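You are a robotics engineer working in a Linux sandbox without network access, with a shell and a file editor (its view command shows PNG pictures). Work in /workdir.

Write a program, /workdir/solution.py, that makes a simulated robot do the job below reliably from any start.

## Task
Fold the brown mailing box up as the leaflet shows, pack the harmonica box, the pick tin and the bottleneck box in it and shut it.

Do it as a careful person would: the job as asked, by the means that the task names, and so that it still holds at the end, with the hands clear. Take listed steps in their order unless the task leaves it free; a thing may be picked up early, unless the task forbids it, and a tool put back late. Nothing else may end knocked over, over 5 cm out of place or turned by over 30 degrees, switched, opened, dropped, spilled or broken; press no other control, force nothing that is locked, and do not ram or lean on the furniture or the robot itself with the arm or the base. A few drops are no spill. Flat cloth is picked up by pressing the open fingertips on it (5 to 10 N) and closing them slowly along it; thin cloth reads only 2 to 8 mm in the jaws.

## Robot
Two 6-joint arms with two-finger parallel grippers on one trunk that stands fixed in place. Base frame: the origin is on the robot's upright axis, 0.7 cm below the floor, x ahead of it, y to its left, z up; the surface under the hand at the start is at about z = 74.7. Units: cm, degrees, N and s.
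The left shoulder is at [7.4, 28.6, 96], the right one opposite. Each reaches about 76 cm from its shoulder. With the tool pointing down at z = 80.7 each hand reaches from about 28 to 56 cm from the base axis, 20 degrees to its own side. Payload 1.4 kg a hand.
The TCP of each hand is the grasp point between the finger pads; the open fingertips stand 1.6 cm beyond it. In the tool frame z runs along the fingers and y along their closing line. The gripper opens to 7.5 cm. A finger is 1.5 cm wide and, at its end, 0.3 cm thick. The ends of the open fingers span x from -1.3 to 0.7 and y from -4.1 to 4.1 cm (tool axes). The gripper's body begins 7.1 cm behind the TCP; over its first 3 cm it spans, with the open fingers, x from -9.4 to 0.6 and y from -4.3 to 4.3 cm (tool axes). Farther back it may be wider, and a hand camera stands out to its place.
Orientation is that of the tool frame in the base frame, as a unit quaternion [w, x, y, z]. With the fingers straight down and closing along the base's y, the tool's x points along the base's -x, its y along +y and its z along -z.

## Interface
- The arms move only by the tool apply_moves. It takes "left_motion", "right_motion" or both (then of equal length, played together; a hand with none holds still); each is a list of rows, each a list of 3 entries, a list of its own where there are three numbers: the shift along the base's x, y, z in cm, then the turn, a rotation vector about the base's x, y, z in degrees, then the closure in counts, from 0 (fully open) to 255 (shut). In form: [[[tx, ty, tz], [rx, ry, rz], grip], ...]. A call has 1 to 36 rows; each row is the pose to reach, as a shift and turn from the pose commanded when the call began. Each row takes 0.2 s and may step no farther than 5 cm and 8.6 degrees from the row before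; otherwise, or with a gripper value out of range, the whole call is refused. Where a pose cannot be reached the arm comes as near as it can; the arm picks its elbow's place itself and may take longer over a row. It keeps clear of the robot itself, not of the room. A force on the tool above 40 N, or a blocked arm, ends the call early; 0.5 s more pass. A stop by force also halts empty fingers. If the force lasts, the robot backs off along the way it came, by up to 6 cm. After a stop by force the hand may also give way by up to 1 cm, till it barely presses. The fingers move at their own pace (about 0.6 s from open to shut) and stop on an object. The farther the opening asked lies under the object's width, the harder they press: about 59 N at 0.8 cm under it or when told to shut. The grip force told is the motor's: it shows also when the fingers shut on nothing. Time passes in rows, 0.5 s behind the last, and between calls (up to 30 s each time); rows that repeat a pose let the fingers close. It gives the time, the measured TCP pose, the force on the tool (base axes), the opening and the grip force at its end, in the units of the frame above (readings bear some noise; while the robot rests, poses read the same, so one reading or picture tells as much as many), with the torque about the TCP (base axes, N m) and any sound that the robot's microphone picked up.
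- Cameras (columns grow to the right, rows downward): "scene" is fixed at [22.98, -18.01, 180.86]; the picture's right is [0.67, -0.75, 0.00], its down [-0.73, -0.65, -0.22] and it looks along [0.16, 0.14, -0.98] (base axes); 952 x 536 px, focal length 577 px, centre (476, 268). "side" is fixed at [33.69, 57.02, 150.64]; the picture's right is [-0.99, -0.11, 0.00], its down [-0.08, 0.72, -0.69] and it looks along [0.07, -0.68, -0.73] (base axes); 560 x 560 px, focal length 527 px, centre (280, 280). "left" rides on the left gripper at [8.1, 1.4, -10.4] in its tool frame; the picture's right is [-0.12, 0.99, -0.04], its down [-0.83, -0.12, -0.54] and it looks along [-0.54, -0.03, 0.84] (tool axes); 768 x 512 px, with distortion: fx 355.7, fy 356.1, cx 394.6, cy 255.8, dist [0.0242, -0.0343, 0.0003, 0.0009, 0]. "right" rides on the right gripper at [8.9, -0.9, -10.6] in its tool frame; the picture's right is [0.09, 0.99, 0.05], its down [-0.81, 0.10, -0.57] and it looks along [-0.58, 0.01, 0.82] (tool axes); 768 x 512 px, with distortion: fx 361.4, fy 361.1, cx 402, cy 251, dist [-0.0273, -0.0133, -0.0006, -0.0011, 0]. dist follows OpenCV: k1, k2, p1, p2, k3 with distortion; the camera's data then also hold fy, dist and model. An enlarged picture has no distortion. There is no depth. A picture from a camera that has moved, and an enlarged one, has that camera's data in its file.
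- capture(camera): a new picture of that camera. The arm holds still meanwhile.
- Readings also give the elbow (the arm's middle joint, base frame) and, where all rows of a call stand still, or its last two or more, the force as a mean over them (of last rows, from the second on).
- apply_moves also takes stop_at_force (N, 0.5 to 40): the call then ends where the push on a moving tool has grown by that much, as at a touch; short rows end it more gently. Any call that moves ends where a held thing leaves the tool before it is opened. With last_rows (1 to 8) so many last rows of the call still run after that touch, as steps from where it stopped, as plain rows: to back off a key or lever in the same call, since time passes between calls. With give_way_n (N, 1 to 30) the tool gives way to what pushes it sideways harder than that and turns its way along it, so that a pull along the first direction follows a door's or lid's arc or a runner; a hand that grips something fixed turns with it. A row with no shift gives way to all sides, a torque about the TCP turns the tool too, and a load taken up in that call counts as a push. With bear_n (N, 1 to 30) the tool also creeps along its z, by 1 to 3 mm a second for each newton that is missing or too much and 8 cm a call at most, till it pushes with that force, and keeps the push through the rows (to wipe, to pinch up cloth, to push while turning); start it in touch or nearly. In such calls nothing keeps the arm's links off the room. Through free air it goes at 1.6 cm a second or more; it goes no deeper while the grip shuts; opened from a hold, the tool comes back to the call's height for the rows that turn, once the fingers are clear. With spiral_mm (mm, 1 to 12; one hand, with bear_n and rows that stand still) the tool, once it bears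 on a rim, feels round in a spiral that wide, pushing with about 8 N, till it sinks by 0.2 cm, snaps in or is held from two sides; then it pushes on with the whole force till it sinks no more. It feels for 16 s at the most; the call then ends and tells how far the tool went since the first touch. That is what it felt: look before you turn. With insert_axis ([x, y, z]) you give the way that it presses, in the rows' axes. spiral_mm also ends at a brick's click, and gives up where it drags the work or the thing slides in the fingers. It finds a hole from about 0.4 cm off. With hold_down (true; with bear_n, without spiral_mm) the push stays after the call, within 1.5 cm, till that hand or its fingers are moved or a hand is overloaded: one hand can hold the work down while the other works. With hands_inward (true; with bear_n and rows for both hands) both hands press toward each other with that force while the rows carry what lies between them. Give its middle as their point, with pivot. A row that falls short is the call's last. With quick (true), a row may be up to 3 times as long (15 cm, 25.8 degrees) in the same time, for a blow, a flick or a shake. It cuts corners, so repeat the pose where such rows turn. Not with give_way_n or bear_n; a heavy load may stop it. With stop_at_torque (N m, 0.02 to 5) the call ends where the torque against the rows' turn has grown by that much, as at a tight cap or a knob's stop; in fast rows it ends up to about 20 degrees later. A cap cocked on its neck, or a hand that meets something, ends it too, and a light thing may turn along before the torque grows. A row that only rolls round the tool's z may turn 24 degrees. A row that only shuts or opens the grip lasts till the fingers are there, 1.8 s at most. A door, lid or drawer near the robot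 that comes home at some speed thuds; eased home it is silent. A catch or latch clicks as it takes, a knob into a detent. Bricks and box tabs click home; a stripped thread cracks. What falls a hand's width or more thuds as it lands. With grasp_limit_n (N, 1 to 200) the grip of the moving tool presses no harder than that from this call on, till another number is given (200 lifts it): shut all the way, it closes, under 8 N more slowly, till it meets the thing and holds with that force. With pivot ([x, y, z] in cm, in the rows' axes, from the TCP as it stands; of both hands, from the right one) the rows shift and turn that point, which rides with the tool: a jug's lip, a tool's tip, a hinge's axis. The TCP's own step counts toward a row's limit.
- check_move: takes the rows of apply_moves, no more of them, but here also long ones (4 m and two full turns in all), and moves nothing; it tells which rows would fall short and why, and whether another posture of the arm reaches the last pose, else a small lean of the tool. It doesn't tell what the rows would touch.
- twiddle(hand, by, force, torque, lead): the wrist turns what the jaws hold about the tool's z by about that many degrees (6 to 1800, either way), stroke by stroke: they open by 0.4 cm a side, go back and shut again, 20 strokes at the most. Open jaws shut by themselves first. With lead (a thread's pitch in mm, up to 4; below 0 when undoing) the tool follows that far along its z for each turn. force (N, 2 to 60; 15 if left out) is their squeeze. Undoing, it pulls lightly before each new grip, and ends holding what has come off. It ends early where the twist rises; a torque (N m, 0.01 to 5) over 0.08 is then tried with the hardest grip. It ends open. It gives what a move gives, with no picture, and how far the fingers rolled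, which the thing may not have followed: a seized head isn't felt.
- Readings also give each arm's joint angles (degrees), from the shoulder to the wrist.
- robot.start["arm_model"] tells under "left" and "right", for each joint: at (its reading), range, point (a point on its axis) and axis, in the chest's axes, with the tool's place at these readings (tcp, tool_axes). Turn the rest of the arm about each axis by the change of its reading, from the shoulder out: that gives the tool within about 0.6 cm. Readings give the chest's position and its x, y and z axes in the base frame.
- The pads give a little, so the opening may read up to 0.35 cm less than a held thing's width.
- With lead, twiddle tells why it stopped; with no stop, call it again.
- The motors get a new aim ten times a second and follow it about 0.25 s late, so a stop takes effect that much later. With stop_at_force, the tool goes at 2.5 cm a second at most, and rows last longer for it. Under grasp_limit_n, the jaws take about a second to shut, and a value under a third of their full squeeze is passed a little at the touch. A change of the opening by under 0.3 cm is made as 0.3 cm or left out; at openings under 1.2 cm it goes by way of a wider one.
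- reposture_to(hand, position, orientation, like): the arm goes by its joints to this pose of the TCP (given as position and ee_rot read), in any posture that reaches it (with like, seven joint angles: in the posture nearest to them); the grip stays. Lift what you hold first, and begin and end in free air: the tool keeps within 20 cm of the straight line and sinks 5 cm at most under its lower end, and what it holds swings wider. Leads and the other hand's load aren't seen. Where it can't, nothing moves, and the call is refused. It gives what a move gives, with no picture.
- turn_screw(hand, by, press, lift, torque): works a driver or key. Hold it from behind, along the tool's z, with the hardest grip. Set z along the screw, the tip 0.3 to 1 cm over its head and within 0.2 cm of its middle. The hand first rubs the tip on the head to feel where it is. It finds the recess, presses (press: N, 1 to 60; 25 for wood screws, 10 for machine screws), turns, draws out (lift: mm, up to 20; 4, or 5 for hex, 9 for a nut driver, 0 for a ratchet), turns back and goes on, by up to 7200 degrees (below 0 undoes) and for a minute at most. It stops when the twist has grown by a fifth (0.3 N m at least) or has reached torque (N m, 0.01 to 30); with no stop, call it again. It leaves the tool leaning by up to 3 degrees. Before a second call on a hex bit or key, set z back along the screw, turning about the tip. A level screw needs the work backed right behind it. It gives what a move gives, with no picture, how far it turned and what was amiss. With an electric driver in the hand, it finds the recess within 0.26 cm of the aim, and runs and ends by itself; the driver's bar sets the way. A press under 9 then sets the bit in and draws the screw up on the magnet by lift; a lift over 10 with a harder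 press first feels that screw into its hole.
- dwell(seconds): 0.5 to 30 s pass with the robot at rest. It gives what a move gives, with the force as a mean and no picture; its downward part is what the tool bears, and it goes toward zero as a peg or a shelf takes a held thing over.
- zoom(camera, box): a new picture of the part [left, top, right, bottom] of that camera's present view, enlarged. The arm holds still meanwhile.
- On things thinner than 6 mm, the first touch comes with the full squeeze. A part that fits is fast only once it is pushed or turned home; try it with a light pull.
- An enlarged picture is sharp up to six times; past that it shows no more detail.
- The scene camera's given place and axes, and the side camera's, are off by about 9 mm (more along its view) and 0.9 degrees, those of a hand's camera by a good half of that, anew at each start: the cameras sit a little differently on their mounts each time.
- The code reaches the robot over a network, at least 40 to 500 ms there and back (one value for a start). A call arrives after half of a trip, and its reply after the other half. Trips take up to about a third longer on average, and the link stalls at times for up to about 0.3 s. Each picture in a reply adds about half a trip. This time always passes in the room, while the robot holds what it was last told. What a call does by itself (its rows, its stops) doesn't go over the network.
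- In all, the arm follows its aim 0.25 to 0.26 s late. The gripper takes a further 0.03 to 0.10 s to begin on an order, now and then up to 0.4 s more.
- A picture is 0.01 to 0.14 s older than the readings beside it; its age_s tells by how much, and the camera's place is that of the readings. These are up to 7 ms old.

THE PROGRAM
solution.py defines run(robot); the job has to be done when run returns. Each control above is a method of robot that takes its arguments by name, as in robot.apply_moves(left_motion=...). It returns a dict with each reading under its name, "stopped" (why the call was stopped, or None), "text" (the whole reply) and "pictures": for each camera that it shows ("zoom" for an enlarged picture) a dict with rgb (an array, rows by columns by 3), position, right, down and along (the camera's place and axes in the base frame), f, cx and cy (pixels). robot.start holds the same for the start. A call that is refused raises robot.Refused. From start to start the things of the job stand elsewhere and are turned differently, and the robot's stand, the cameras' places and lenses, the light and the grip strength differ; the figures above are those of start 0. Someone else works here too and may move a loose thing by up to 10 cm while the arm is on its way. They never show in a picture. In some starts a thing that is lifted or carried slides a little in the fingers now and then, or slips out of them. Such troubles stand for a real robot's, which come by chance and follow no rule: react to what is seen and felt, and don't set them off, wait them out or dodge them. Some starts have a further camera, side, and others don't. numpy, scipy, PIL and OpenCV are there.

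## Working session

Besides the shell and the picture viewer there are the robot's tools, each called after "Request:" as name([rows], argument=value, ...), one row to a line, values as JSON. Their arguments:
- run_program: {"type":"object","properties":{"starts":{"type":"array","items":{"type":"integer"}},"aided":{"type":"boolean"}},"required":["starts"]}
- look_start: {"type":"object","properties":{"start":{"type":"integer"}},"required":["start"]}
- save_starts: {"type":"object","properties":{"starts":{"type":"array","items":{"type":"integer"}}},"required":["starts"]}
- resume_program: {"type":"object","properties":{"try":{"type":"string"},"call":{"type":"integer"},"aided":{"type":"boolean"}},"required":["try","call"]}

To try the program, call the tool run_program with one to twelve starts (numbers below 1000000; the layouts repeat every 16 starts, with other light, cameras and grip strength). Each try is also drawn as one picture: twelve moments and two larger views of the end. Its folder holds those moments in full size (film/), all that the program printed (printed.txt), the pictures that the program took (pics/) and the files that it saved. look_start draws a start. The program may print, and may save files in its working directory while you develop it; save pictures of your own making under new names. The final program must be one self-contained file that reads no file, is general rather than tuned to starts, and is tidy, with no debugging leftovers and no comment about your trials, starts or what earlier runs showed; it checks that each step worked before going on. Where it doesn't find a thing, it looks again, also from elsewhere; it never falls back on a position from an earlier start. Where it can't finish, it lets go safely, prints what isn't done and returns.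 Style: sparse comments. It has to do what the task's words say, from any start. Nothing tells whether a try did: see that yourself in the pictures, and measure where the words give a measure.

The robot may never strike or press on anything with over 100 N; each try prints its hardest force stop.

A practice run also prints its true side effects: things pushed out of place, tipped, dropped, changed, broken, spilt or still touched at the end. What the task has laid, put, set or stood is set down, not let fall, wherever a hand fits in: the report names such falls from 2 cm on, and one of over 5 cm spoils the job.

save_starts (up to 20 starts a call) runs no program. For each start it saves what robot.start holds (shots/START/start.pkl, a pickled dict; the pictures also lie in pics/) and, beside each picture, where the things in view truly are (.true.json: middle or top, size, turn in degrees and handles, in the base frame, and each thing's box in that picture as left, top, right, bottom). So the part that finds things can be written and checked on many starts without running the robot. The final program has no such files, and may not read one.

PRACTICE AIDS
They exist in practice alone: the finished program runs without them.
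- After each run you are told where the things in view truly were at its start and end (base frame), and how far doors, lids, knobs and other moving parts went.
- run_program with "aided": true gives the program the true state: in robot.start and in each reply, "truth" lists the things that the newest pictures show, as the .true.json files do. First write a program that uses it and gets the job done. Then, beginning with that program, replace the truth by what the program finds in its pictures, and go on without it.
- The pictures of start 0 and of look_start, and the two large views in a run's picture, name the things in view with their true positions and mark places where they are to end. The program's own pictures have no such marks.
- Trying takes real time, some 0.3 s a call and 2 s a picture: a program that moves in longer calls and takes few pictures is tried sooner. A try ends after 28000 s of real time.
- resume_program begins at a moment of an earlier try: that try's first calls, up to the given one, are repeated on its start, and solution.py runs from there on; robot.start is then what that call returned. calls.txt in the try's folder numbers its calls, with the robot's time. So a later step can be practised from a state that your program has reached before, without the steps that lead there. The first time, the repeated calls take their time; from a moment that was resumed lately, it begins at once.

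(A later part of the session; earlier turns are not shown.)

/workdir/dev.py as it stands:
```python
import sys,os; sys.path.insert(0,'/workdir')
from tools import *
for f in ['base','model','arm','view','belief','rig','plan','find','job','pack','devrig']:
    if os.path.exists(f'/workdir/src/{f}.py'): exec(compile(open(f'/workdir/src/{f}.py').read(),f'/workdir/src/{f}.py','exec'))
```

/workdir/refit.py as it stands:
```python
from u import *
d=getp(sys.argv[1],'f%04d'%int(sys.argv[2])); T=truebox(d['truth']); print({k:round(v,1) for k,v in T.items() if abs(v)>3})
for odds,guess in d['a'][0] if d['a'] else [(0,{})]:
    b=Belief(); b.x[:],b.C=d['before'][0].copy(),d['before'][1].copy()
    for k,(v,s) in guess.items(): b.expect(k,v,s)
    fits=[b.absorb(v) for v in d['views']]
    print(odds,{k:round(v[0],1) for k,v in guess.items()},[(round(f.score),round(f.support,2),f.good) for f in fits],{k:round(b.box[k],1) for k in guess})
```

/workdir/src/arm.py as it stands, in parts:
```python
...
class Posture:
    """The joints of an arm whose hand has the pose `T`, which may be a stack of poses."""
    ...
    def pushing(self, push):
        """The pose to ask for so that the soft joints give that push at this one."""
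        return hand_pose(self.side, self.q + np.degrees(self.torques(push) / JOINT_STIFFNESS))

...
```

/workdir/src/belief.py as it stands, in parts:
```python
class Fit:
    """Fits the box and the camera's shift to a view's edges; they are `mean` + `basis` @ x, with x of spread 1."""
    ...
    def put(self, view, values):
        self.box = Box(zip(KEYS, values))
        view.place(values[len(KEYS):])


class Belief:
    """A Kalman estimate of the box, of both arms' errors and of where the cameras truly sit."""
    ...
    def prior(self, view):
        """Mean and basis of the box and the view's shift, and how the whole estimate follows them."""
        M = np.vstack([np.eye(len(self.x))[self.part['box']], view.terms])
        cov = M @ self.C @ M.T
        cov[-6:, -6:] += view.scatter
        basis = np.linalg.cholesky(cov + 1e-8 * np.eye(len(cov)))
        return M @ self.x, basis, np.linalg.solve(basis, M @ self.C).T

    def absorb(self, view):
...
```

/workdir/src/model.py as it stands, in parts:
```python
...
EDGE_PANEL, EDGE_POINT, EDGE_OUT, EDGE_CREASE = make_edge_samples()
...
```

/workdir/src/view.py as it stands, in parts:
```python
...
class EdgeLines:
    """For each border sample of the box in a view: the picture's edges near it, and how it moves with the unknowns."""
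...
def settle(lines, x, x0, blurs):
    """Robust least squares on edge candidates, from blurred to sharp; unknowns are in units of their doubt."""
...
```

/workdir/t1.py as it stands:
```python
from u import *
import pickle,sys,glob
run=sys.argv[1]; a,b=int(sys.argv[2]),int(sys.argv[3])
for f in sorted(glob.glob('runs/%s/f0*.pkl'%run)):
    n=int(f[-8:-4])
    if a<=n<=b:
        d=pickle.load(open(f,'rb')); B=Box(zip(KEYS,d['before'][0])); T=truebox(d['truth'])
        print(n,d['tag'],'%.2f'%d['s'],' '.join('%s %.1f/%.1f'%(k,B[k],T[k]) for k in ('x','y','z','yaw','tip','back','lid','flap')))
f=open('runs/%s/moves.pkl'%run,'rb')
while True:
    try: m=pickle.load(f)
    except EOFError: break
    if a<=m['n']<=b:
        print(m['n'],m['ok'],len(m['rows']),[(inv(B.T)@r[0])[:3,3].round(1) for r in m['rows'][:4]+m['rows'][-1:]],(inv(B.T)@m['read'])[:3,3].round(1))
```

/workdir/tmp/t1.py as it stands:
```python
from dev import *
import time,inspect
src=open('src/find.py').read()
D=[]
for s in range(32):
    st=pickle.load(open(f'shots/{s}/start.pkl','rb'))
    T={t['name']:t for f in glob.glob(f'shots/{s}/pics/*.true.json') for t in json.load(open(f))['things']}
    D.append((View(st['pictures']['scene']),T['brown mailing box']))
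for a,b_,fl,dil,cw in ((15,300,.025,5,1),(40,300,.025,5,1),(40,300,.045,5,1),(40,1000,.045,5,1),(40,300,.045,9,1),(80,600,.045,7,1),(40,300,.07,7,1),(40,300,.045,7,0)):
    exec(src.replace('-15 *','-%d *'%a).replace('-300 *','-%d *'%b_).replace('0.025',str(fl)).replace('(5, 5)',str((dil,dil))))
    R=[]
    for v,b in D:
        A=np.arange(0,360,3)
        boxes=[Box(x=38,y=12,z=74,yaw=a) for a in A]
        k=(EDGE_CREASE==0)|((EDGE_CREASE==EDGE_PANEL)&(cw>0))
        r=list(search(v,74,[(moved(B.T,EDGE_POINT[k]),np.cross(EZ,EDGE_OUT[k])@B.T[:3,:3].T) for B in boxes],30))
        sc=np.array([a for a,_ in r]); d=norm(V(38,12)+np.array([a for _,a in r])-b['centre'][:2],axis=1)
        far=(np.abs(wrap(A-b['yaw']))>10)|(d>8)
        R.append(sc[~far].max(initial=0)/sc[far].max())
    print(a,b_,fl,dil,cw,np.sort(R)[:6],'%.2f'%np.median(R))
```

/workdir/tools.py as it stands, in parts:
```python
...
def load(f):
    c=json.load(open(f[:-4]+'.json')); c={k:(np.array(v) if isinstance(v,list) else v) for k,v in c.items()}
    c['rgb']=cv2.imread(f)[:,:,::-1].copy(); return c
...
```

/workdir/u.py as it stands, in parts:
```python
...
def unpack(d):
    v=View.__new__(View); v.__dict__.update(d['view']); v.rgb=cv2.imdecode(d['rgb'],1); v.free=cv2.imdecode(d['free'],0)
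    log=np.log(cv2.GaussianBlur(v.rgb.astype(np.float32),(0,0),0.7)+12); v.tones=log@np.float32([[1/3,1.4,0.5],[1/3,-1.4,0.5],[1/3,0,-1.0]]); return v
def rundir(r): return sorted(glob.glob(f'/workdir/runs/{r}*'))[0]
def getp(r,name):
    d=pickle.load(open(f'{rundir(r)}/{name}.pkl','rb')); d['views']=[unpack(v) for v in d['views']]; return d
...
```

```bash
cd /workdir && cat > t9.py <<'E'
from u import *
r=sys.argv[1]
for f in sorted(glob.glob(rundir(r)+'/f*.pkl')):
    n=int(f[-8:-4])
    if not int(sys.argv[2])<=n<=int(sys.argv[3]): continue
    d=getp(r,f[-9:-4]); v=d['views'][-1]
    if v.cam in('scene','side'): continue
    out=[]
    for wide in (0,1):
        b=Belief(); b.x[:],b.C=d['before'][0].copy(),d['before'][1].copy()
        v.scatter=v.scatter+np.eye(6)*wide
        mean,basis,_=b.prior(v); fit=b.absorb(v)
        if not wide: out+=['sd',norm(basis[-6:],axis=1).round(1)]
        out+=['| %.2f %d'%(fit.support,fit.score),(basis@fit.x)[-6:].round(1)]
    print(n,v.cam,d['tag'][:12],*out)
d=getp(r,f[-9:-4]); b=Belief()
for k,s in b.part.items():
    if k!='box': print(k,((d['before'][0]-b.x)/np.sqrt(np.diag(b.C)))[s].round(1))
E
./py t9.py 085_start5 0 160
```

```text
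8 right survey sd [2.2 2.  2.  0.9 0.9 0.9] | 0.37 -13 [-1.6 -2.4 -4.4  0.9 -0.2 -0.8] | 0.71 52 [-2.7 -0.  -4.3  0.6 -1.4 -0.1]
10 right survey sd [2.2 2.  2.  0.9 0.9 0.9] | 0.37 -9 [-1.6 -2.5 -1.7  0.9 -0.2 -0.8] | 0.71 53 [-2.7 -0.  -2.9  0.7 -1.4 -0.1]
14 right survey sd [0.5 0.5 0.9 0.5 0.4 0.5] | 0.36 -6 [-0.9 -0.4 -1.6 -0.  -0.  -0.1] | 0.39 2 [-1.1  0.2 -1.   0.2 -0.9  0.4]
16 right survey sd [0.5 0.5 0.9 0.5 0.4 0.5] | 0.38 0 [-0.7 -0.3 -0.3  0.2 -0.1  0.1] | 0.71 44 [-1.5  2.6 -0.7  1.  -2.5  1.6]
18 right survey sd [0.4 0.4 0.8 0.5 0.4 0.5] | 0.35 -13 [-0.7 -1.   1.2  0.4 -0.4  0. ] | 0.36 -5 [-1.2 -0.7 -0.4  0.2  0.   0.3]
20 right survey sd [0.4 0.4 0.8 0.5 0.4 0.5] | 0.35 -13 [-0.8 -0.9  0.8  0.3 -0.4  0.1] | 0.31 -16 [-1.1 -1.8 -0.  -0.2  0.8 -0.1]
25 left survey sd [1.8 2.3 2.  1.  0.8 0.7] | 0.16 -43 [ 1.5  0.4 -2.2 -0.3  0.4  0.3] | 0.76 56 [-4.7 -1.8 -0.7  1.6 -1.6  1.7]
27 left survey sd [1.8 2.3 2.  1.  0.8 0.7] | 0.18 -40 [-1.6 -3.1 -1.1  0.8 -0.2  1.2] | 0.75 56 [-4.7 -1.8 -0.4  1.3 -1.5  1.7]
31 left survey sd [1.9 2.3 2.  1.  0.7 0.7] | 0.16 -37 [ 0.3 -0.3 -0.6  0.2  0.1 -0.1] | 0.33 -15 [-1.3  0.1  3.7  2.2 -1.7  1.5]
33 left survey sd [1.9 2.3 2.  1.  0.7 0.7] | 0.15 -40 [ 0.8 -1.3 -0.7  0.5  0.2 -0.1] | 0.31 -15 [ 0.  -0.7  2.4  1.8 -1.3  1.2]
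35 left survey sd [1.9 2.3 2.  0.9 0.8 0.8] | 0.23 -24 [ 0.1  2.4 -5.2 -0.7 -0.9 -1. ] | 0.80 42 [-3.  -1.4 -1.2  1.7 -1.5  1.6]
37 left survey sd [1.9 2.3 2.  0.9 0.8 0.8] | 0.23 -22 [-1.2  2.7 -1.9 -0.9 -0.5 -1. ] | 0.81 43 [-3.  -1.4 -0.9  1.5 -1.4  1.6]
45 left break_crease sd [1.9 2.2 2.  1.  0.8 0.5] | 0.78 27 [-5.  -0.2  1.2  0.9 -1.6  0.7] | 0.79 34 [-4.9  0.   0.8  1.7 -2.1  1.2]
54 left break_crease sd [0.5 0.4 0.6 0.2 0.2 0.5] | 0.49 4 [ 0.2 -0.2 -0.   0.1 -0.  -0.2] | 0.63 4 [ 0.5 -1.2 -0.6  0.3 -2.1 -1.7]
56 left stand_up S- sd [0.3 0.3 0.6 0.3 0.3 0.3] | 0.75 33 [ 0.2 -0.3  0.1  0.2  0.1 -0.1] | 0.75 35 [ 0.3 -0.2  0.3  0.1  0.   0.1]
68 left stand_up S- sd [0.2 0.3 0.6 0.2 0.3 0.3] | 0.56 16 [ 0.2 -0.2 -0.1  0.1 -0.   0.1] | 0.56 18 [ 0.3 -0.3 -0.  -0.2 -0.1  0.1]
70 left overbend S- sd [0.2 0.2 0.5 0.2 0.2 0.3] | 0.78 39 [-0.2 -0.  -0.1 -0.  -0.1  0. ] | 0.79 40 [-0.2 -0.1 -0.1 -0.1 -0.1 -0. ]
80 left overbend S- sd [0.3 0.3 0.5 0.2 0.2 0.3] | 0.52 14 [-0.4 -0.1 -0.2  0.   0.  -0.2] | 0.55 17 [-0.5 -0.5  0.  -0.  -0.1 -0.2]
82 left break_crease sd [0.2 0.3 0.5 0.2 0.3 0.3] | 0.74 39 [-0.3 -0.1 -0.1 -0.1  0.1 -0.3] | 0.76 42 [-0.5 -0.1  0.1 -0.1  0.1 -0.2]
90 left break_crease sd [0.3 0.3 0.5 0.2 0.3 0.2] | 0.36 -2 [ 0.1  0.1 -0.  -0.   0.1  0. ] | 0.71 13 [-0.8  1.3 -0.   0.6  0.7 -1.4]
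92 left stand_up S+ sd [0.2 0.2 0.5 0.2 0.3 0.3] | 0.72 43 [ 0.2 -0.1 -0.2  0.   0.  -0.1] | 0.72 45 [ 0.2  0.  -0.3  0.1 -0.1 -0.1]
104 left stand_up S+ sd [0.2 0.2 0.5 0.2 0.3 0.2] | 0.60 29 [ 0.   0.2  0.1 -0.  -0.   0.1] | 0.60 31 [ 0.1  0.2 -0.  -0.   0.3  0.1]
106 left overbend S+ sd [0.2 0.2 0.5 0.2 0.3 0.2] | 0.75 48 [ 0.   0.1  0.2 -0.   0.2  0.1] | 0.76 50 [-0.   0.   0.2 -0.   0.2  0.1]
116 left overbend S+ sd [0.2 0.2 0.5 0.2 0.3 0.2] | 0.44 17 [ 0.1 -0.   0.   0.   0.  -0. ] | 0.48 20 [ 0.7 -0.4  0.  -0.   0.2  0.2]
119 left carry 38,-3, sd [0.2 0.2 0.5 0.2 0.2 0.2] | 0.67 35 [ 0.   0.1  0.1  0.   0.1 -0.1] | 0.67 38 [ 0.   0.3  0.2  0.2  0.1 -0. ]
129 left carry 38,-3, sd [0.2 0.2 0.5 0.2 0.2 0.2] | 0.55 16 [ 0.6  0.8 -0.1 -0.2  0.1 -0.2] | 0.59 28 [ 1.   0.1 -0.  -0.1 -0.  -0.4]
131 right fold_ear FE+ sd [0.3 0.4 0.5 0.2 0.2 0.2] | 0.18 -35 [-0.  -0.5  0.5  0.1  0.1 -0. ] | 0.28 -18 [-0.1  1.1  0.6  0.3 -0.9  0.9]
133 right fold_ear FE+ sd [0.3 0.4 0.5 0.2 0.2 0.2] | 0.22 -28 [ 0.6  0.2 -0.1 -0.   0.   0. ] | 0.28 -17 [ 0.4  0.4 -0.2  0.1 -0.3 -0.7]
145 right fold_ear FE+ sd [0.3 0.3 0.5 0.2 0.2 0.2] | 0.11 -26 [ 0.2 -0.2 -0.5  0.2  0.1  0.1] | 0.57 21 [ 1.   1.7  0.3  0.  -1.6  1.7]
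147 right fold_ear FE+ sd [0.3 0.3 0.5 0.2 0.2 0.2] | 0.15 -35 [ 0.1 -0.1  0.1 -0.1  0.2  0.1] | 0.43 2 [ 0.2  1.8 -0.3  0.4 -1.8  2.3]
149 right fold_ear FE+ sd [0.3 0.3 0.5 0.2 0.2 0.2] | 0.22 -22 [-0.   0.1 -0.1  0.   0.   0.1] | 0.44 3 [ 0.4  1.7 -0.1  0.3 -1.1  2.2]
159 right fold_ear FE+ sd [0.3 0.3 0.5 0.2 0.2 0.2] | 0.10 -28 [ 0.2 -0.2 -0.6  0.1  0.   0.1] | 0.52 15 [ 1.   1.8  0.1 -0.  -1.7  1.7]
left arm [ 2.6 -1.1  0.1 -0.5  2.7  1.   0.   0.1 -0.  -0.  -0.4 -0.1  1.  -0.5  0.6  1.2 -1.3  0.7]
right arm [ 2.4  2.5  0.6 -1.3  2.7  2.9  0.6  0.1 -0.2  0.1 -0.1  0.5 -1.2 -0.6 -1.1 -1.3  1.6 -0.5]
left [-0.1  0.8 -0.  -1.5 -0.6 -1.3]
right [-0.1 -0.  -0.5 -2.5 -0.9  0.6]
scene [ 0.  -0.1  0.5  0.2 -1.4 -0.5]
side [0. 0. 0. 0. 0. 0.]
```

```bash
cd /workdir && for d in runs/07[5-9]* runs/08*; do if grep -q 'MARK survey' $d/log.txt 2>/dev/null; then echo -n "$(basename $d):$(grep -c '^\[[0-9]*\] survey' $d/log.txt) "; fi; done; echo; du -sh runs; df -h /workdir | tail -1
```

```text
080_start7:0 081_start0:0 081_start1:0 081_start13:0 081_start14:0 081_start3:1 081_start4:0 081_start5:2 081_start9:0 083_start0:0 083_start1:0 083_start10:0 083_start12:0 083_start13:0 083_start2:0 083_start3:1 083_start5:2 083_start6:0 083_start9:0 084_start0:0 084_start1:0 084_start10:0 084_start11:0 084_start13:0 084_start15:0 084_start2:0 084_start3:1 084_start6:0 084_start8:0 084_start9:0 085_start0:0 085_start1:0 085_start10:0 085_start11:0 085_start13:0 085_start15:0 085_start2:0 085_start3:1 085_start5:6 085_start6:0 085_start8:0 085_start9:0 
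7.2G	runs
/dev/vda        252G  8.9G   73G  11% /
```

```bash
cd /workdir && cat > t10.py <<'E'
from u import *
import time
def fit(view, mean, basis, sched, sd=0.8):
    self=Fit.__new__(Fit)
    rng = np.random.default_rng(0)
    self.x = np.zeros(basis.shape[1])
    for width, starts in sched:
        self.put(view, mean + basis @ self.x)
        lines = EdgeLines(view, self.box, basis, width)
        blurs = [lines.spread * b for b in (0.7, 0.5, 0.35, 0.35, 0.25, 0.18, 0.12, 0.08, 0.05, 0.05)]
        runs = [settle(lines, rng.normal(size=len(self.x)) * width * sd * (j > 1), -self.x, blurs[(0, 5, 2)[min(j, 2)]:]) for j in range(starts)]
        step, self.H, like, self.score = max(runs, key=lambda r: r[3])
        self.x = self.x + step
    cut = lines.weight * (EDGE_CREASE[lines.k] == 0)
    self.support = float(cut @ like / (cut.sum() + 1e-6)); return self
tail=((0.5, 6), (0.2, 3), (0.05, 1), (0.0, 1))
S={'now':(((1.0,12),)+tail,0.8),'60':(((1.0,60),)+tail,1.1),'2x20':(((1.0,20),(1.0,20))+tail,1.0),'3x12':(((1.5,12),(1.0,12),(0.7,12))+tail,0.8)}
rng=np.random.default_rng(1); tot={k:[0,0] for k in S}; N=0
for r in ['085_start%d'%k for k in (0,1,2,3,5,6,8,9,10,11,13,15)]+['081_start4','080_start7','083_start12','081_start14']:
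    D='/workdir/runs/'+r
    for f in sorted(glob.glob(D+'/f*.pkl'))[:4]:
        d=pickle.load(open(f,'rb'))
        if d['views'][-1]['view']['cam']=='right': break
    v=unpack(d['views'][-1]); b=Belief(); b.x[:],b.C=d['before'][0].copy(),d['before'][1].copy()
    mean,basis,_=b.prior(v); ref=fit(v,mean,basis,((1.3,60),(1.,60),(1.,30))+tail,1.); truth=mean+basis@ref.x
    row={k:0 for k in S}
    for j in range(8):
        m=truth-basis@(rng.normal(size=len(mean))*1.2); N+=1
        for k,(s,sd) in S.items():
            t=time.time(); F=fit(v,m,basis,s,sd); bad=F.support<ref.support-0.1; row[k]+=bad; tot[k][0]+=bad; tot[k][1]+=time.time()-t
    print(r,'%.2f |x|=%.1f'%(ref.support,norm(ref.x)),row,flush=True)
print(N,{k:(a,round(t/N,2)) for k,(a,t) in tot.items()})
E
./py t10.py
```

```text
085_start0 0.76 |x|=3.2 {'now': 1, '60': 0, '2x20': 0, '3x12': 1}
085_start1 0.69 |x|=2.2 {'now': 1, '60': 0, '2x20': 0, '3x12': 1}
085_start2 0.62 |x|=2.3 {'now': 1, '60': 0, '2x20': 0, '3x12': 1}
085_start3 0.78 |x|=3.6 {'now': 2, '60': 0, '2x20': 0, '3x12': 1}
085_start5 0.71 |x|=2.8 {'now': 2, '60': 0, '2x20': 0, '3x12': 0}
085_start6 0.57 |x|=2.3 {'now': 1, '60': 0, '2x20': 1, '3x12': 1}
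085_start8 0.82 |x|=0.9 {'now': 1, '60': 0, '2x20': 1, '3x12': 1}
085_start9 0.75 |x|=2.1 {'now': 2, '60': 2, '2x20': 2, '3x12': 2}
085_start10 0.84 |x|=2.3 {'now': 1, '60': 1, '2x20': 0, '3x12': 1}
085_start11 0.56 |x|=3.5 {'now': 1, '60': 0, '2x20': 0, '3x12': 0}
085_start13 0.67 |x|=1.6 {'now': 3, '60': 0, '2x20': 0, '3x12': 2}
085_start15 0.80 |x|=2.3 {'now': 3, '60': 0, '2x20': 1, '3x12': 2}
081_start4 0.82 |x|=1.8 {'now': 1, '60': 0, '2x20': 0, '3x12': 0}
080_start7 0.77 |x|=1.9 {'now': 2, '60': 0, '2x20': 0, '3x12': 0}
083_start12 0.82 |x|=1.6 {'now': 2, '60': 0, '2x20': 0, '3x12': 1}
081_start14 0.84 |x|=0.9 {'now': 2, '60': 0, '2x20': 0, '3x12': 0}
128 {'now': (26, 0.05), '60': (3, 0.07), '2x20': (5, 0.07), '3x12': (14, 0.08)}
```

```bash
cd /workdir && for k in 0 2 3 9 10 11 13; do echo -n "$k: "; grep -E 'spot (pick|bott)' runs/085_start$k/log.txt | head -4 | sed 's/.*spot \(....\).*err/\1/' | tr '\n' ' '; echo; done; for k in 6 15; do echo "=== $k"; ./lg 085_start$k 190 'MARK fold_ears' | tail -22; done
```

```text
0: pick [0.9 0.2 0.3]   bott [1.1 0.3 0.3] -2  pick [ 0.8  0.5 -0. ]   bott [ 0.8  0.5 -0. ] +1  
2: pick [-0.7 -0.2  0.6]   bott [-0.8 -0.2  0.6] -1  pick [-1.  -0.2  0.2]   bott [-1.  -0.3  0.2] -1  
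3: pick [-0.1 -0.3  0.1]   bott [-0.3 -0.2  0.1] +0  pick [-0.7 -0.5 -0.1]   bott [-0.7 -0.5 -0.1] +0  
9: pick [-0.   0.4  0.4]   bott [-0.   0.3  0.4] +1  pick [-0.3 -0.5  0.2]   bott [-0.3 -0.4  0.2] +1  
10: pick [0.1 0.5 0.4]   bott [0.2 0.5 0.4] -1  pick [-0.   0.7  0.2]   bott [-0.   0.8  0.2] -1  
11: pick [ 0.6 -0.2  0.1]   bott [ 0.6 -0.2  0.1] -3  pick [ 0.1 -0.2 -0.1]   bott [ 0.2 -0.2 -0.1] -1  
13: pick [0.4 0.7 0.6]   bott [0.5 0.7 0.6] +2  pick [0.1 0.9 0.2]   bott [0.2 0.9 0.2] +2  
=== 6
[210] lift_front: S-=82 F=22
   !! [230] roll_front stopped in row 1 (left hand): the held thing left the tool; the commanded pose is now the measured one
   !! [237] roll_front heard: click, click
[244] roll_front: S-=89 S+=89 FE-=90 FE+=90 F=90 T=80 I=99
   [258] lift_back sc+si+le 0.43
   MISHAP lift_back the box is not as expected
[266] lift_back: box 38.3 6.0 171 B=13
   [278] raise_back sc+si+ri 0.00
   MISHAP raise_back the box is not as expected
   [283] raise_back sc+si 0.00
[287] raise_back: box 41.3 24.5 171 B=15
   [300] raise_back sc+si+ri 0.39
   MISHAP raise_back the box is not as expected
   [305] raise_back sc+si 0.00
[309] raise_back: box 45.7 43.4 168 
   [320] raise_back sc+si+le 0.00
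   MISHAP raise_back the box is not as expected
   [325] raise_back sc+si 0.00
   [329] raise_back sc+si+le 0.00
   [333] raise_back sc+si+le 0.00
   [337] raise_back sc+si+le 0.00
TROUBLE raise_back Trouble('the box is not to be seen')
=== 15
runs/085_start15
[233] lift_front: S+=51(90) FE+=77(64) BE+=74(91)
[243] lift_front: S+=51(89) FE+=77(64) BE+=75(91) F=24
   !! [281] roll_front stopped in row 3 (left hand): the held thing left the tool; the commanded pose is now the measured one
[293] roll_front: S-=80 S+=56(90) FE-=116(80) FE+=87(64) BE+=75(91) F=10(52) T=155 I=20
[321] roll_front: S+=56(90) FE-=117(80) FE+=87(64) BE+=75(91) F=10(53)
[347] roll_front: S+=56(90) FE-=115(81) FE+=87(65) BE+=75(91) F=9(51)
[371] roll_front: S+=56(90) FE-=116(80) FE+=88(63) BE+=75(91) F=9(52)
[394] roll_front: S+=56(90) FE-=115(81) FE+=88(65) BE+=75(91) F=9(53)
TROUBLE fold_front Trouble('the tabs have not clicked')
```

```bash
cd /workdir && ./ll 085_start6 244 280 170; python3 tools.py -r 085_start6 -n '255<n<279' -c 5 -H 300
```

```text
[246]  | L[9.0 -5.8 6.2] F[1 -0 4] w3.1
[248]  | L[8.8 -5.9 6.2] F[2 0 -0] w3.1 | R[0.4 8.2 3.8] F[-1 -3 -0] w0.0
[249]  | L[8.8 -5.9 6.2] F[1 -1 -1] w3.1
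[251]  | L[8.6 -2.7 2.0] F[-1 -1 2] w3.1
[252]  | L[8.7 -2.7 1.9] F[-2 -0 -0] w0.2
[253] box 38.0 3.9 169 tilt43 B=42 | L[9.0 4.1 10.5] F[2 -5 2] w0.2
[255] box 38.2 6.1 171 tilt5 B=16 | L[9.1 -2.8 2.9] F[3 -0 12] w0.2
[259]  | L[9.1 -2.8 2.9] F[4 -1 11] w0.2
[260]  | L[9.1 -2.8 2.9] F[2 -1 11] w0.2
[261]  | L[9.1 -2.8 2.9] F[2 -0 10] w0.2
[262] B=13 | L[8.9 -2.7 2.0] F[-0 0 2] w2.7
[263]  | L[9.0 -6.2 6.5] F[-0 2 -2] w2.7
[264] 
[267] L=-2 | R[0.2 38.6 4.5] F[2 -2 3] w0.0
[270]  | R[0.1 37.9 4.7] F[1 -1 0] w0.0
[271] box 41.2 24.2 171 tilt16 B=29 L=5
[273] box 41.3 24.5 171 L=-1 | R[0.1 32.0 10.7] F[1 -2 0] w0.0
[274]  | R[0.1 32.0 10.7] F[0 -0 1] w0.0
[275]  | R[0.2 34.1 12.3] F[1 -0 -1] w0.0
[279]  | R[0.2 34.1 12.3] F[-0 -0 -1] w0.0
[280]  | R[0.2 34.1 12.3] F[0 -0 -1] w0.0
/workdir/runs/085_start6 9
```

View /workdir/tmp/v.png

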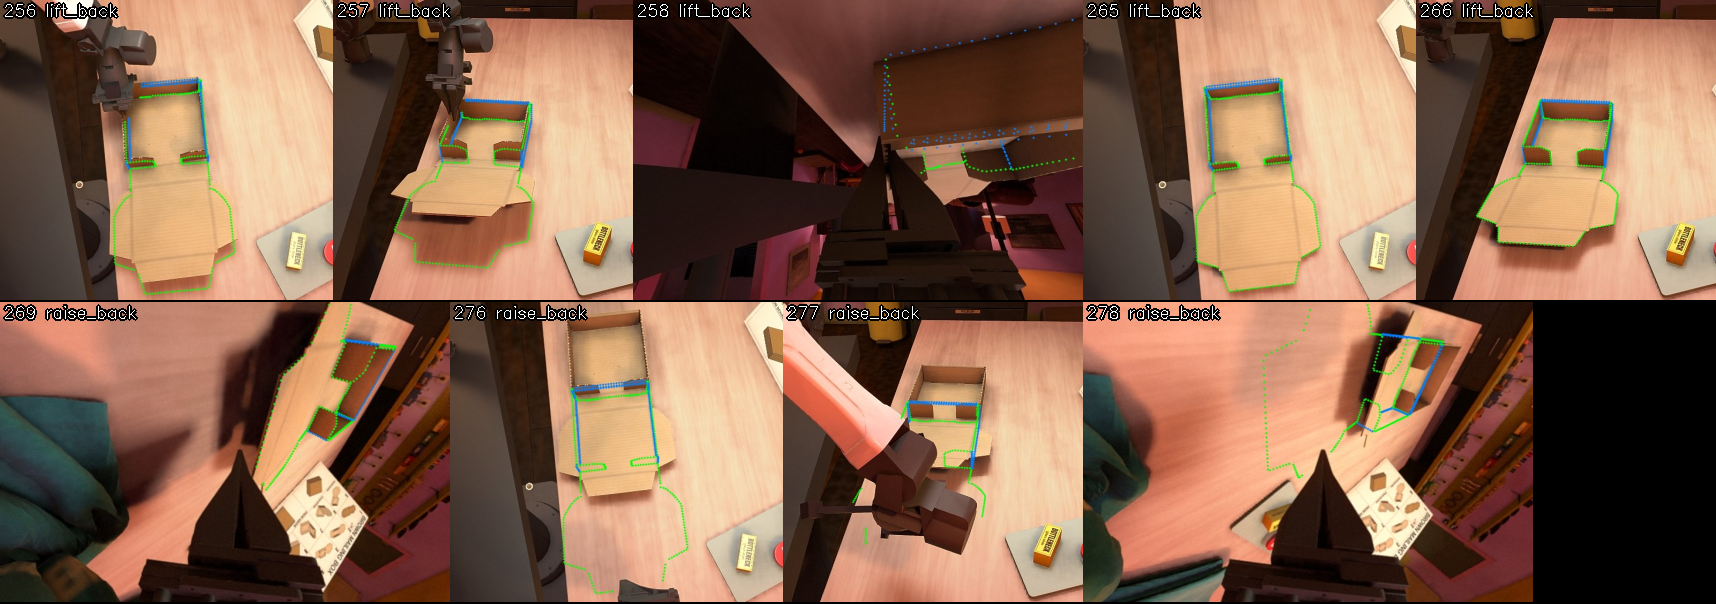

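```bash
cd /workdir; ./lg 085_start15 170 | sed -n '1,24p'; echo; ./lg 085_start8 170 'MARK fold_back' | head -40
```

```text
runs/085_start15
cameras scene
   [28] spot pick sc [56.8 -7.2 75.5] err [0.1 0.6 0.5]  
   [29] spot harm sc [53.8 -1.5 75.5] err [-0.   0.6  0.5] +0 
   [30] spot bott sc [ 57.9 -16.1  75.5] err [0.2 0.7 0.5] +2 
[40] bc S-: box 28.8 8.4 176 S-=15
[54] stand_up S-: S-=65
[67] overbend S-: S-=84 FE-=-4 BE-=-4
[79] carry 39,9,167: box 38.9 8.1 167 
[89] bc S+: S+=15
   !! [92] stand_up S+ stopped in row 5 (left hand): the force on the tool passed its limit at 40 N 
   MISHAP stand_up S+ the left hand was stopped
[97] stand_up S+: 
[111] stand_up S+: S+=64
   !! [115] overbend S+ stopped in row 3 (left hand): the force on the tool passed its limit at 40 N 
   MISHAP overbend S+ the left hand was stopped
[120] overbend S+: 
[136] FE+: S+=64(91) FE+=77(71)
[149] FE-: FE-=78 FE+=77(71) W-=0(-5)
[162] BE+: S+=65(89) FE+=77(70)
[174] BE+: S+=65(87) FE+=77(71) BE+=91(84)
[186] BE+: S+=65(86) FE+=77(71)
[192] carry 36,5,178: S+=65(85) FE+=77(71)
[199] carry 36,5,178: box 37.4 7.4 165 S+=50(85) FE+=77(71) BE+=88

runs/085_start8
[295] lay_lid: box 38.6 3.1 172 tilt47 ERR(-1.7 +0.4 +0.4 +1) B=47
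[307] bc FL: ERR(-1.7 +0.5 +0.3 +1) FL=16
[321] stand_up FL: ERR(-1.7 +0.5 +0.3 +1) FL=55
[332] bc W-: ERR(-1.7 +0.5 +0.3 +1) 
[343] bc W-: ERR(-1.6 +0.6 +0.3 +1) 
   set bc W- 0.44 right
[355] bc W-: ERR(-1.6 +0.5 +0.4 +0) W-=14
[368] stand_up W-: ERR(-1.6 +0.5 +0.4 +1) W-=65
[381] overbend W-: ERR(-1.6 +0.5 +0.3 +1) W-=96(83)
[393] overbend W-: ERR(-1.6 +0.5 +0.3 +1) W-=97(83)
[406] overbend W-: ERR(-1.6 +0.5 +0.3 +1) W-=97(83)
[418] overbend W-: ERR(-1.6 +0.5 +0.2 +1) W-=97(83)
[431] overbend W-: ERR(-1.6 +0.5 +0.3 +1) 
[436] lay_lid: box 38.2 2.8 173 tilt1 ERR(-1.6 +0.6 +0.1 +1) B=34
[442] carry 39,27,183: box 41.2 26.1 -178 tilt2 ERR(-2.2 +0.6 +0.0 +1) 
[446] lay_lid: box 41.2 25.8 -178 tilt47 ERR(-2.0 +0.6 +0.3 +1) B=48
[457] bc W+: ERR(-2.0 +0.5 +0.3 +1) 
[469] bc W+: ERR(-2.0 +0.6 +0.3 +1) FL=55(50)
[480] bc W+: ERR(-2.0 +0.5 +0.3 +1) 
[492] bc W+: ERR(-2.0 +0.5 +0.3 +1) FL=55(50)
[504] bc W+: ERR(-1.9 +0.5 +0.3 +1) FL=55(49)
[515] bc W+: ERR(-2.0 +0.4 +0.3 +1) FL=55(50)
[526] bc W+: ERR(-2.0 +0.5 +0.3 +1) FL=55(50)
[537] bc W+: ERR(-1.9 +0.5 +0.3 +1) FL=55(50)
[548] bc W+: ERR(-2.0 +0.6 +0.2 +1) FL=55(50)
[559] bc W+: ERR(-2.0 +0.5 +0.2 +1) FL=55(50)
[570] bc W+: ERR(-1.9 +0.5 +0.2 +0) FL=55(50)
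[581] bc W+: ERR(-2.0 +0.6 +0.2 +1) FL=55(50)
[592] bc W+: ERR(-2.0 +0.5 +0.2 +1) FL=55(49)
   [597] lay_lid sc+si+le 0.47
[597] lay_lid: box 41.0 24.9 179 tilt2 ERR(-2.1 +0.5 -0.1 +1) B=34
   [603] carry 37,26,190 sc+si+le 0.37
   MISHAP carry 37,26,190 the box is not as expected
[611] carry 37,26,190: box 39.8 25.4 -172 ERR(-2.0 +0.5 +0.3 +1) 
TROUBLE carry 37,26,190 Trouble('the wing+ stays at 0 degrees')
```

```bash
cd /workdir && ./ll 085_start15 89 122 150 | grep -v '^\[10[0-9]'; ./py t1.py 085_start15 92 92; ./py t1.py 085_start15 115 115; ./py refit.py 085_start15 136;  python3 tools.py -r 085_start15 -n '112<n<137' -c 5 -H 340
```

```text
[90]  | L[10.9 -4.0 3.8] F[-5 3 -2] w7.2
[92]  | L[11.6 -4.4 0.1] F[-1 0 1] w6.1
[93]  | L[11.6 -4.4 0.1] F[-1 1 -0] w5.0
[94]  | L[11.9 -4.4 5.8] F[-3 0 -4] w5.0
[95]  | L[11.9 -4.5 5.9] F[-0 -0 -1] w5.0
[96] 
[98]  | L[11.0 -3.9 4.2] F[-4 -1 -0] w7.0
[112]  | L[8.1 -2.1 6.3] F[2 -2 -0] w7.5
[114]  | L[7.7 -2.0 0.8] F[1 -1 0] w7.5
[115]  | L[8.2 -2.3 0.2] F[0 0 0] w7.5
[116] S+=74 | L[8.5 -2.3 0.2] F[0 0 -0] w2.9
[117] S+=68 | L[8.6 -2.4 5.8] F[-1 -1 -2] w2.9
[118] S+=64 | L[8.4 -2.4 5.8] F[0 0 -2] w2.9
[119] 
[122]  | L[9.3 -13.3 7.1] F[-3 -2 0] w4.0
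{'x': 39.1, 'y': 7.6, 'z': 74.1, 'yaw': 166.0, 'side+': 64.4, 'front ear+': 77.4, 'side-': 83.8, 'front ear-': -4.5, 'back ear-': -4.4}
0 {'front ear+': np.float64(77.9)} [(35, 0.55, np.True_), (24, 0.54, np.True_)] {'front ear+': np.float64(71.2)}
-3 {'front ear+': np.float64(53.7)} [(33, 0.53, np.True_), (20, 0.52, np.True_)] {'front ear+': np.float64(48.4)}
-3 {'front ear+': np.float64(25.4)} [(33, 0.53, np.True_), (20, 0.52, np.True_)] {'front ear+': np.float64(31.3)}
-2 {'front ear+': np.float64(-2.9)} [(34, 0.53, np.True_), (21, 0.53, np.True_)] {'front ear+': np.float64(-3.1)}
/workdir/runs/085_start15 5Traceback (most recent call last):
  File "/workdir/t1.py", line 14, in <module>
    print(m['n'],m['ok'],len(m['rows']),[(inv(B.T)@r[0])[:3,3].round(1) for r in m['rows'][:4]+m['rows'][-1:]],(inv(B.T)@m['read'])[:3,3].round(1))
                                              ^
NameError: name 'B' is not defined. Did you mean: 'b'?
Traceback (most recent call last):
  File "/workdir/t1.py", line 14, in <module>
    print(m['n'],m['ok'],len(m['rows']),[(inv(B.T)@r[0])[:3,3].round(1) for r in m['rows'][:4]+m['rows'][-1:]],(inv(B.T)@m['read'])[:3,3].round(1))
                                              ^
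NameError: name 'B' is not defined. Did you mean: 'b'?
```

View /workdir/tmp/v.png

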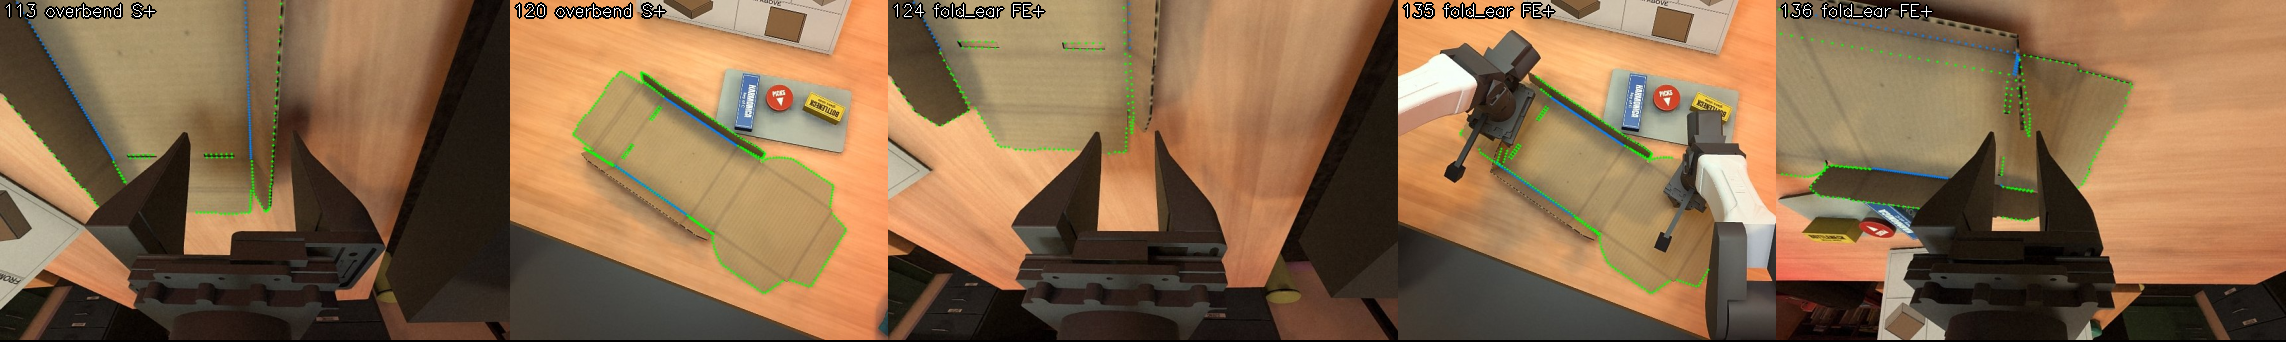

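```bash
cd /workdir && ./py refit.py 085_start15 120 | sed 's/np.float64//g; s/np.True_/T/g'; cat > t11.py <<'E'
from u import *
def moves(r):
    out=[]
    with open(rundir(r)+'/moves.pkl','rb') as f:
        while True:
            try: out.append(pickle.load(f))
            except EOFError: return out
if __name__=='__main__':
  for m in moves(sys.argv[1]):
    if m['n'] in map(int,sys.argv[2:]):
        print(m['n'],m['tag'],'read',m['read'][:3,3].round(1),'q',Posture(m['side'],m['read']).q.round(),m['F'],m['w'])
        for T,w,p in m['rows'][:7]: print('   ',T[:3,3].round(1),round(w,1),p.round(),Posture(m['side'],T).pushing(p)[:3,3].round(1))
E
./py t11.py 085_start15 92 114 115; sed -n '92p;115p' runs/085_start15/calls.txt | cut -c1-300; grep -l 'passed its limit' runs/0[78]*/log.txt | wc -l; grep -h 'passed its limit' runs/07[5-9]*/log.txt runs/08*/log.txt | cut -c1-110
```

```text
{'x': 39.1, 'y': 7.6, 'z': 74.1, 'yaw': 166.0, 'side+': 64.3, 'side-': 83.8, 'front ear-': -4.5, 'back ear-': -4.4}
0 {'side+': (86.7)} [(111, 0.75, T)] {'side+': (88.1)}
-3 {'side+': (80.0)} [(110, 0.75, T)] {'side+': (88.1)}
-3 {'side+': (72.2)} [(108, 0.76, T)] {'side+': (64.5)}
-2 {'side+': (64.4)} [(109, 0.76, T)] {'side+': (64.5)}
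92 stand_up S+ read [28.6 14.5 74.6] q [ -27.   19.  140.   18.   -2. -101.] [0.8, -0.2, 0.6] 6.07
    [29.  14.8 77.5] 7 [ 0.  0. -1.  0.  0.  0.] [28.8 15.  77.4]
    [29.  14.8 76.7] 7 [ 0.  0. -2.  0.  0.  0.] [28.7 15.1 76.4]
    [29.  14.8 75.8] 7 [ 0.  0. -3.  0.  0.  0.] [28.5 15.3 75.4]
    [29.1 14.8 74.9] 7 [ 0.  0. -4.  0.  0.  0.] [28.4 15.4 74.4]
    [29.5 14.7 74.7] 4.9 [ 0.  0. -7.  0.  0.  0.] [28.3 15.8 73.8]
114 overbend S+ read [31.6 10.7 75.3] q [ -30.   25.  127.   26.   -1. -104.] [-0.3, 1.3, 0.0] 7.51
    [31.3 11.8 79.5] 7.5 [0. 0. 0. 0. 0. 0.] [31.3 11.8 79.5]
    [31.3 11.8 78.1] 7.5 [0. 0. 0. 0. 0. 0.] [31.3 11.8 78.1]
    [31.3 11.8 76.8] 7.5 [0. 0. 0. 0. 0. 0.] [31.3 11.8 76.8]
    [31.3 11.8 75.4] 7.5 [0. 0. 0. 0. 0. 0.] [31.3 11.8 75.4]
    [31.8 11.7 75.3] 7.5 [0. 0. 0. 0. 0. 0.] [31.8 11.7 75.3]
115 overbend S+ read [31.2 11.2 74.7] q [ -30.   26.  127.   26.   -2. -104.] [-0.2, -0.2, 0.1] 7.51
    [31.8 11.7 75.3] 7.4 [ 0. -0. -3.  3. 12.  0.] [31.3 12.3 74.7]
    [31.9 11.7 75.2] 7.4 [ 1. -0. -7.  5. 25.  0.] [30.8 12.8 74.1]
    [31.9 11.7 75.2] 7.4 [  1.  -0. -10.   8.  37.   0.] [30.3 13.4 73.6]
    [31.9 11.7 75.1] 7.4 [  2.  -0. -14.  11.  49.   0.] [29.8 13.9 73. ]
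    [31.9 11.7 75. ] 7.4 [  2.  -0. -17.  13.  62.   0.] [29.2 14.5 72.5]
    [31.9 11.7 75. ] 7.4 [  3.  -1. -21.  16.  74.   0.] [28.7 15.1 72. ]
    [31.9 11.7 74.9] 7.4 [  3.  -1. -24.  19.  86.   0.] [28.1 15.7 71.5]
92 177.8 s apply_moves
115 212.0 s apply_moves
10
   !! [274] roll_front stopped in row 2 (left hand): the force on the tool passed its limit at 40 N 
   !! [246] roll_front stopped in row 4 (right hand): the force on the tool passed its limit at 40 N 
   !! [92] break_crease S+ stopped in row 10 (left hand): the force on the tool passed its limit at 40 N 
   !! [351] break_crease W- stopped in row 10 (right hand): the force on the tool passed its limit at 40 N 
   !! [105] stand_up S+ stopped in row 5 (left hand): the force on the tool passed its limit at 40 N 
   !! [504] pack bott stopped in row 11 (left hand): the force on the tool passed its limit at 40 N 
   !! [92] stand_up S+ stopped in row 5 (left hand): the force on the tool passed its limit at 40 N 
   !! [115] overbend S+ stopped in row 3 (left hand): the force on the tool passed its limit at 40 N 
   !! [148] fold_ear BE+ stopped in row 6 (left hand): the force on the tool passed its limit at 40 N 
```

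```bash
cd /workdir && for d in runs/08[3-5]*; do echo -n "$(basename $d | sed 's/_start/-/'): "; grep -E '^\[[0-9]+\] break_crease' $d/log.txt | sed -E 's/ERR\([^)]*\)//' | awk '{n=$3; sub(":","",n); ok="x"; for(i=4;i<=NF;i++) if(index($i,n"=")==1){ok=substr($i,length(n)+2)}; printf "%s%s ", (n!=last? " "n":" : ""), ok; last=n}'; echo; done; ./ll 085_start8 446 470 150
```

```text
083-0:  S-:15  S+:14  FL:19  W-:16  W+:15 
083-1:  S-:15  S+:13 
083-10:  S-:15  S+:16  FL:x 20  W-:x x x x x x x x x x 
083-12:  S-:17  S+:18  FL:19  W+:2 14  W-:18 
083-13:  S+:14  S-:17  FL:x x x x x x x x x 
083-2:  S-:15  S+:16 
083-3:  S-:x x 14  S+:14  FL:20  W-:x x x x x x x x x x 
083-5:  S-:17  S+:15  FL:18  W-:x x x x 16  W+:17 
083-6:  S+:16  S-:16 
083-9:  S-:16  S+:17  FL:19  W+:x x 13  W-:18 
084-0:  S-:15  S+:14 
084-1:  S-:13  S+:14  FL:19  W-:7 24  W+:x 
084-10:  S-:15  S+:16  FL:x 20  W-:19  W+:17 
084-11:  S-:16  S+:17  FL:x x 19  W-:23  W+:17  W-:x 
084-13:  S+:16  S-:17  FL:18  W-:19  W+:20 
084-15:  S-:15  S+:16  FL:20  W-:18  W+:18 
084-2:  S-:16  S+:15  FL:x x 19  W+:x x x x x x x x x x x 
084-3:  S-:x 20  S+:15  FL:x 
084-6:  S+:16  S-:14  FL:20  W-:x 21  W+:x 21 
084-8:  S-:14(19)  S+:16  FL:20  W-:x x 14  W+:x x 4 18 
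084-9:  S-:17  S+:16  FL:20  W+:x x 15  W-:18 
085-0:  S-:10  S+:6 18  FL:18  W-:12  W+:18 
085-1:  S-:14  S+:7 17  FL:15  W-:x x 13 
085-10:  S-:16  S+:14  FL:20  W-:18  W+:x 20 
085-11:  S-:15  S+:13  FL:19  W-:10  W+:18 
085-13:  S+:16  S-:16  FL:18  W-:x 5 14  W+:20 
085-15:  S-:15  S+:15 
085-2:  S-:12  S+:14  FL:19  W+:x x x x x x x 15  W-:15 
085-3:  S-:x 18  S+:18  FL:19  W-:19  W+:18 
085-5:  S-:16  S+:17 
085-6:  S+:16  S-:17 
085-8:  S-:14(19)  S+:15  FL:16  W-:x x 14  W+:x x x x x x x x x x x x x 
085-9:  S-:17  S+:17  FL:20  W-:17  W+:18 
[447]  | L[8.7 2.5 9.9] F[1 -1 3] w0.2 | R[9.9 29.1 1.8] F[1 0 3] w6.5
[449]  | L[8.7 2.6 9.9] F[1 -1 4] w0.2 | R[10.1 28.9 1.5] F[1 1 1] w6.5
[450]  | L[8.7 2.6 9.9] F[2 -1 4] w0.2 | R[10.4 28.8 0.2] F[-2 1 25] w6.5
[451]  | L[8.7 2.6 9.9] F[0 -2 3] w0.2 | R[10.4 28.8 0.1] F[-1 -1 24] w5.0
[452]  | L[8.7 2.5 9.9] F[1 -2 3] w0.2 | R[8.8 29.0 1.2] F[1 1 26] w3.2
[453]  | L[8.8 2.5 9.9] F[1 -2 6] w0.2 | R[10.5 28.9 2.6] F[-4 -2 4] w7.5
[454]  | L[8.8 2.5 9.9] F[2 -2 5] w0.2 | R[8.7 29.0 3.1] F[4 1 1] w7.5
[458]  | L[8.8 2.5 9.9] F[2 -1 4] w0.2 | R[9.8 28.8 2.2] F[0 1 2] w6.6
[460]  | L[8.8 2.5 9.9] F[1 -2 4] w0.2 | R[10.1 28.9 1.6] F[0 0 2] w6.6
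[461]  | L[8.8 2.5 9.9] F[2 -1 4] w0.2 | R[10.1 28.8 1.6] F[4 6 2] w6.6
[462]  | L[8.8 2.5 9.9] F[0 -1 3] w0.2 | R[10.3 28.7 0.2] F[2 -1 25] w6.6
[463]  | L[8.8 2.5 9.9] F[2 -2 4] w0.2 | R[10.0 28.7 0.1] F[0 -1 24] w5.6
[464]  | L[8.8 2.5 9.9] F[1 -1 3] w0.2 | R[8.0 28.7 1.2] F[1 0 25] w3.1
[465]  | L[8.8 2.5 9.9] F[2 -1 5] w0.2 | R[9.8 28.8 2.5] F[7 4 3] w7.5
[466]  | L[8.8 2.5 9.9] F[1 -1 5] w0.2 | R[8.5 28.9 3.2] F[4 2 0] w7.5
[470]  | L[8.8 2.5 9.9] F[1 -1 4] w0.2 | R[10.1 28.5 2.0] F[3 2 2] w6.6
```

```bash
cd /workdir && python3 tools.py -r 085_start8 -n '446<n<461' -c 3 -H 420
```

```text
/workdir/runs/085_start8 5
```

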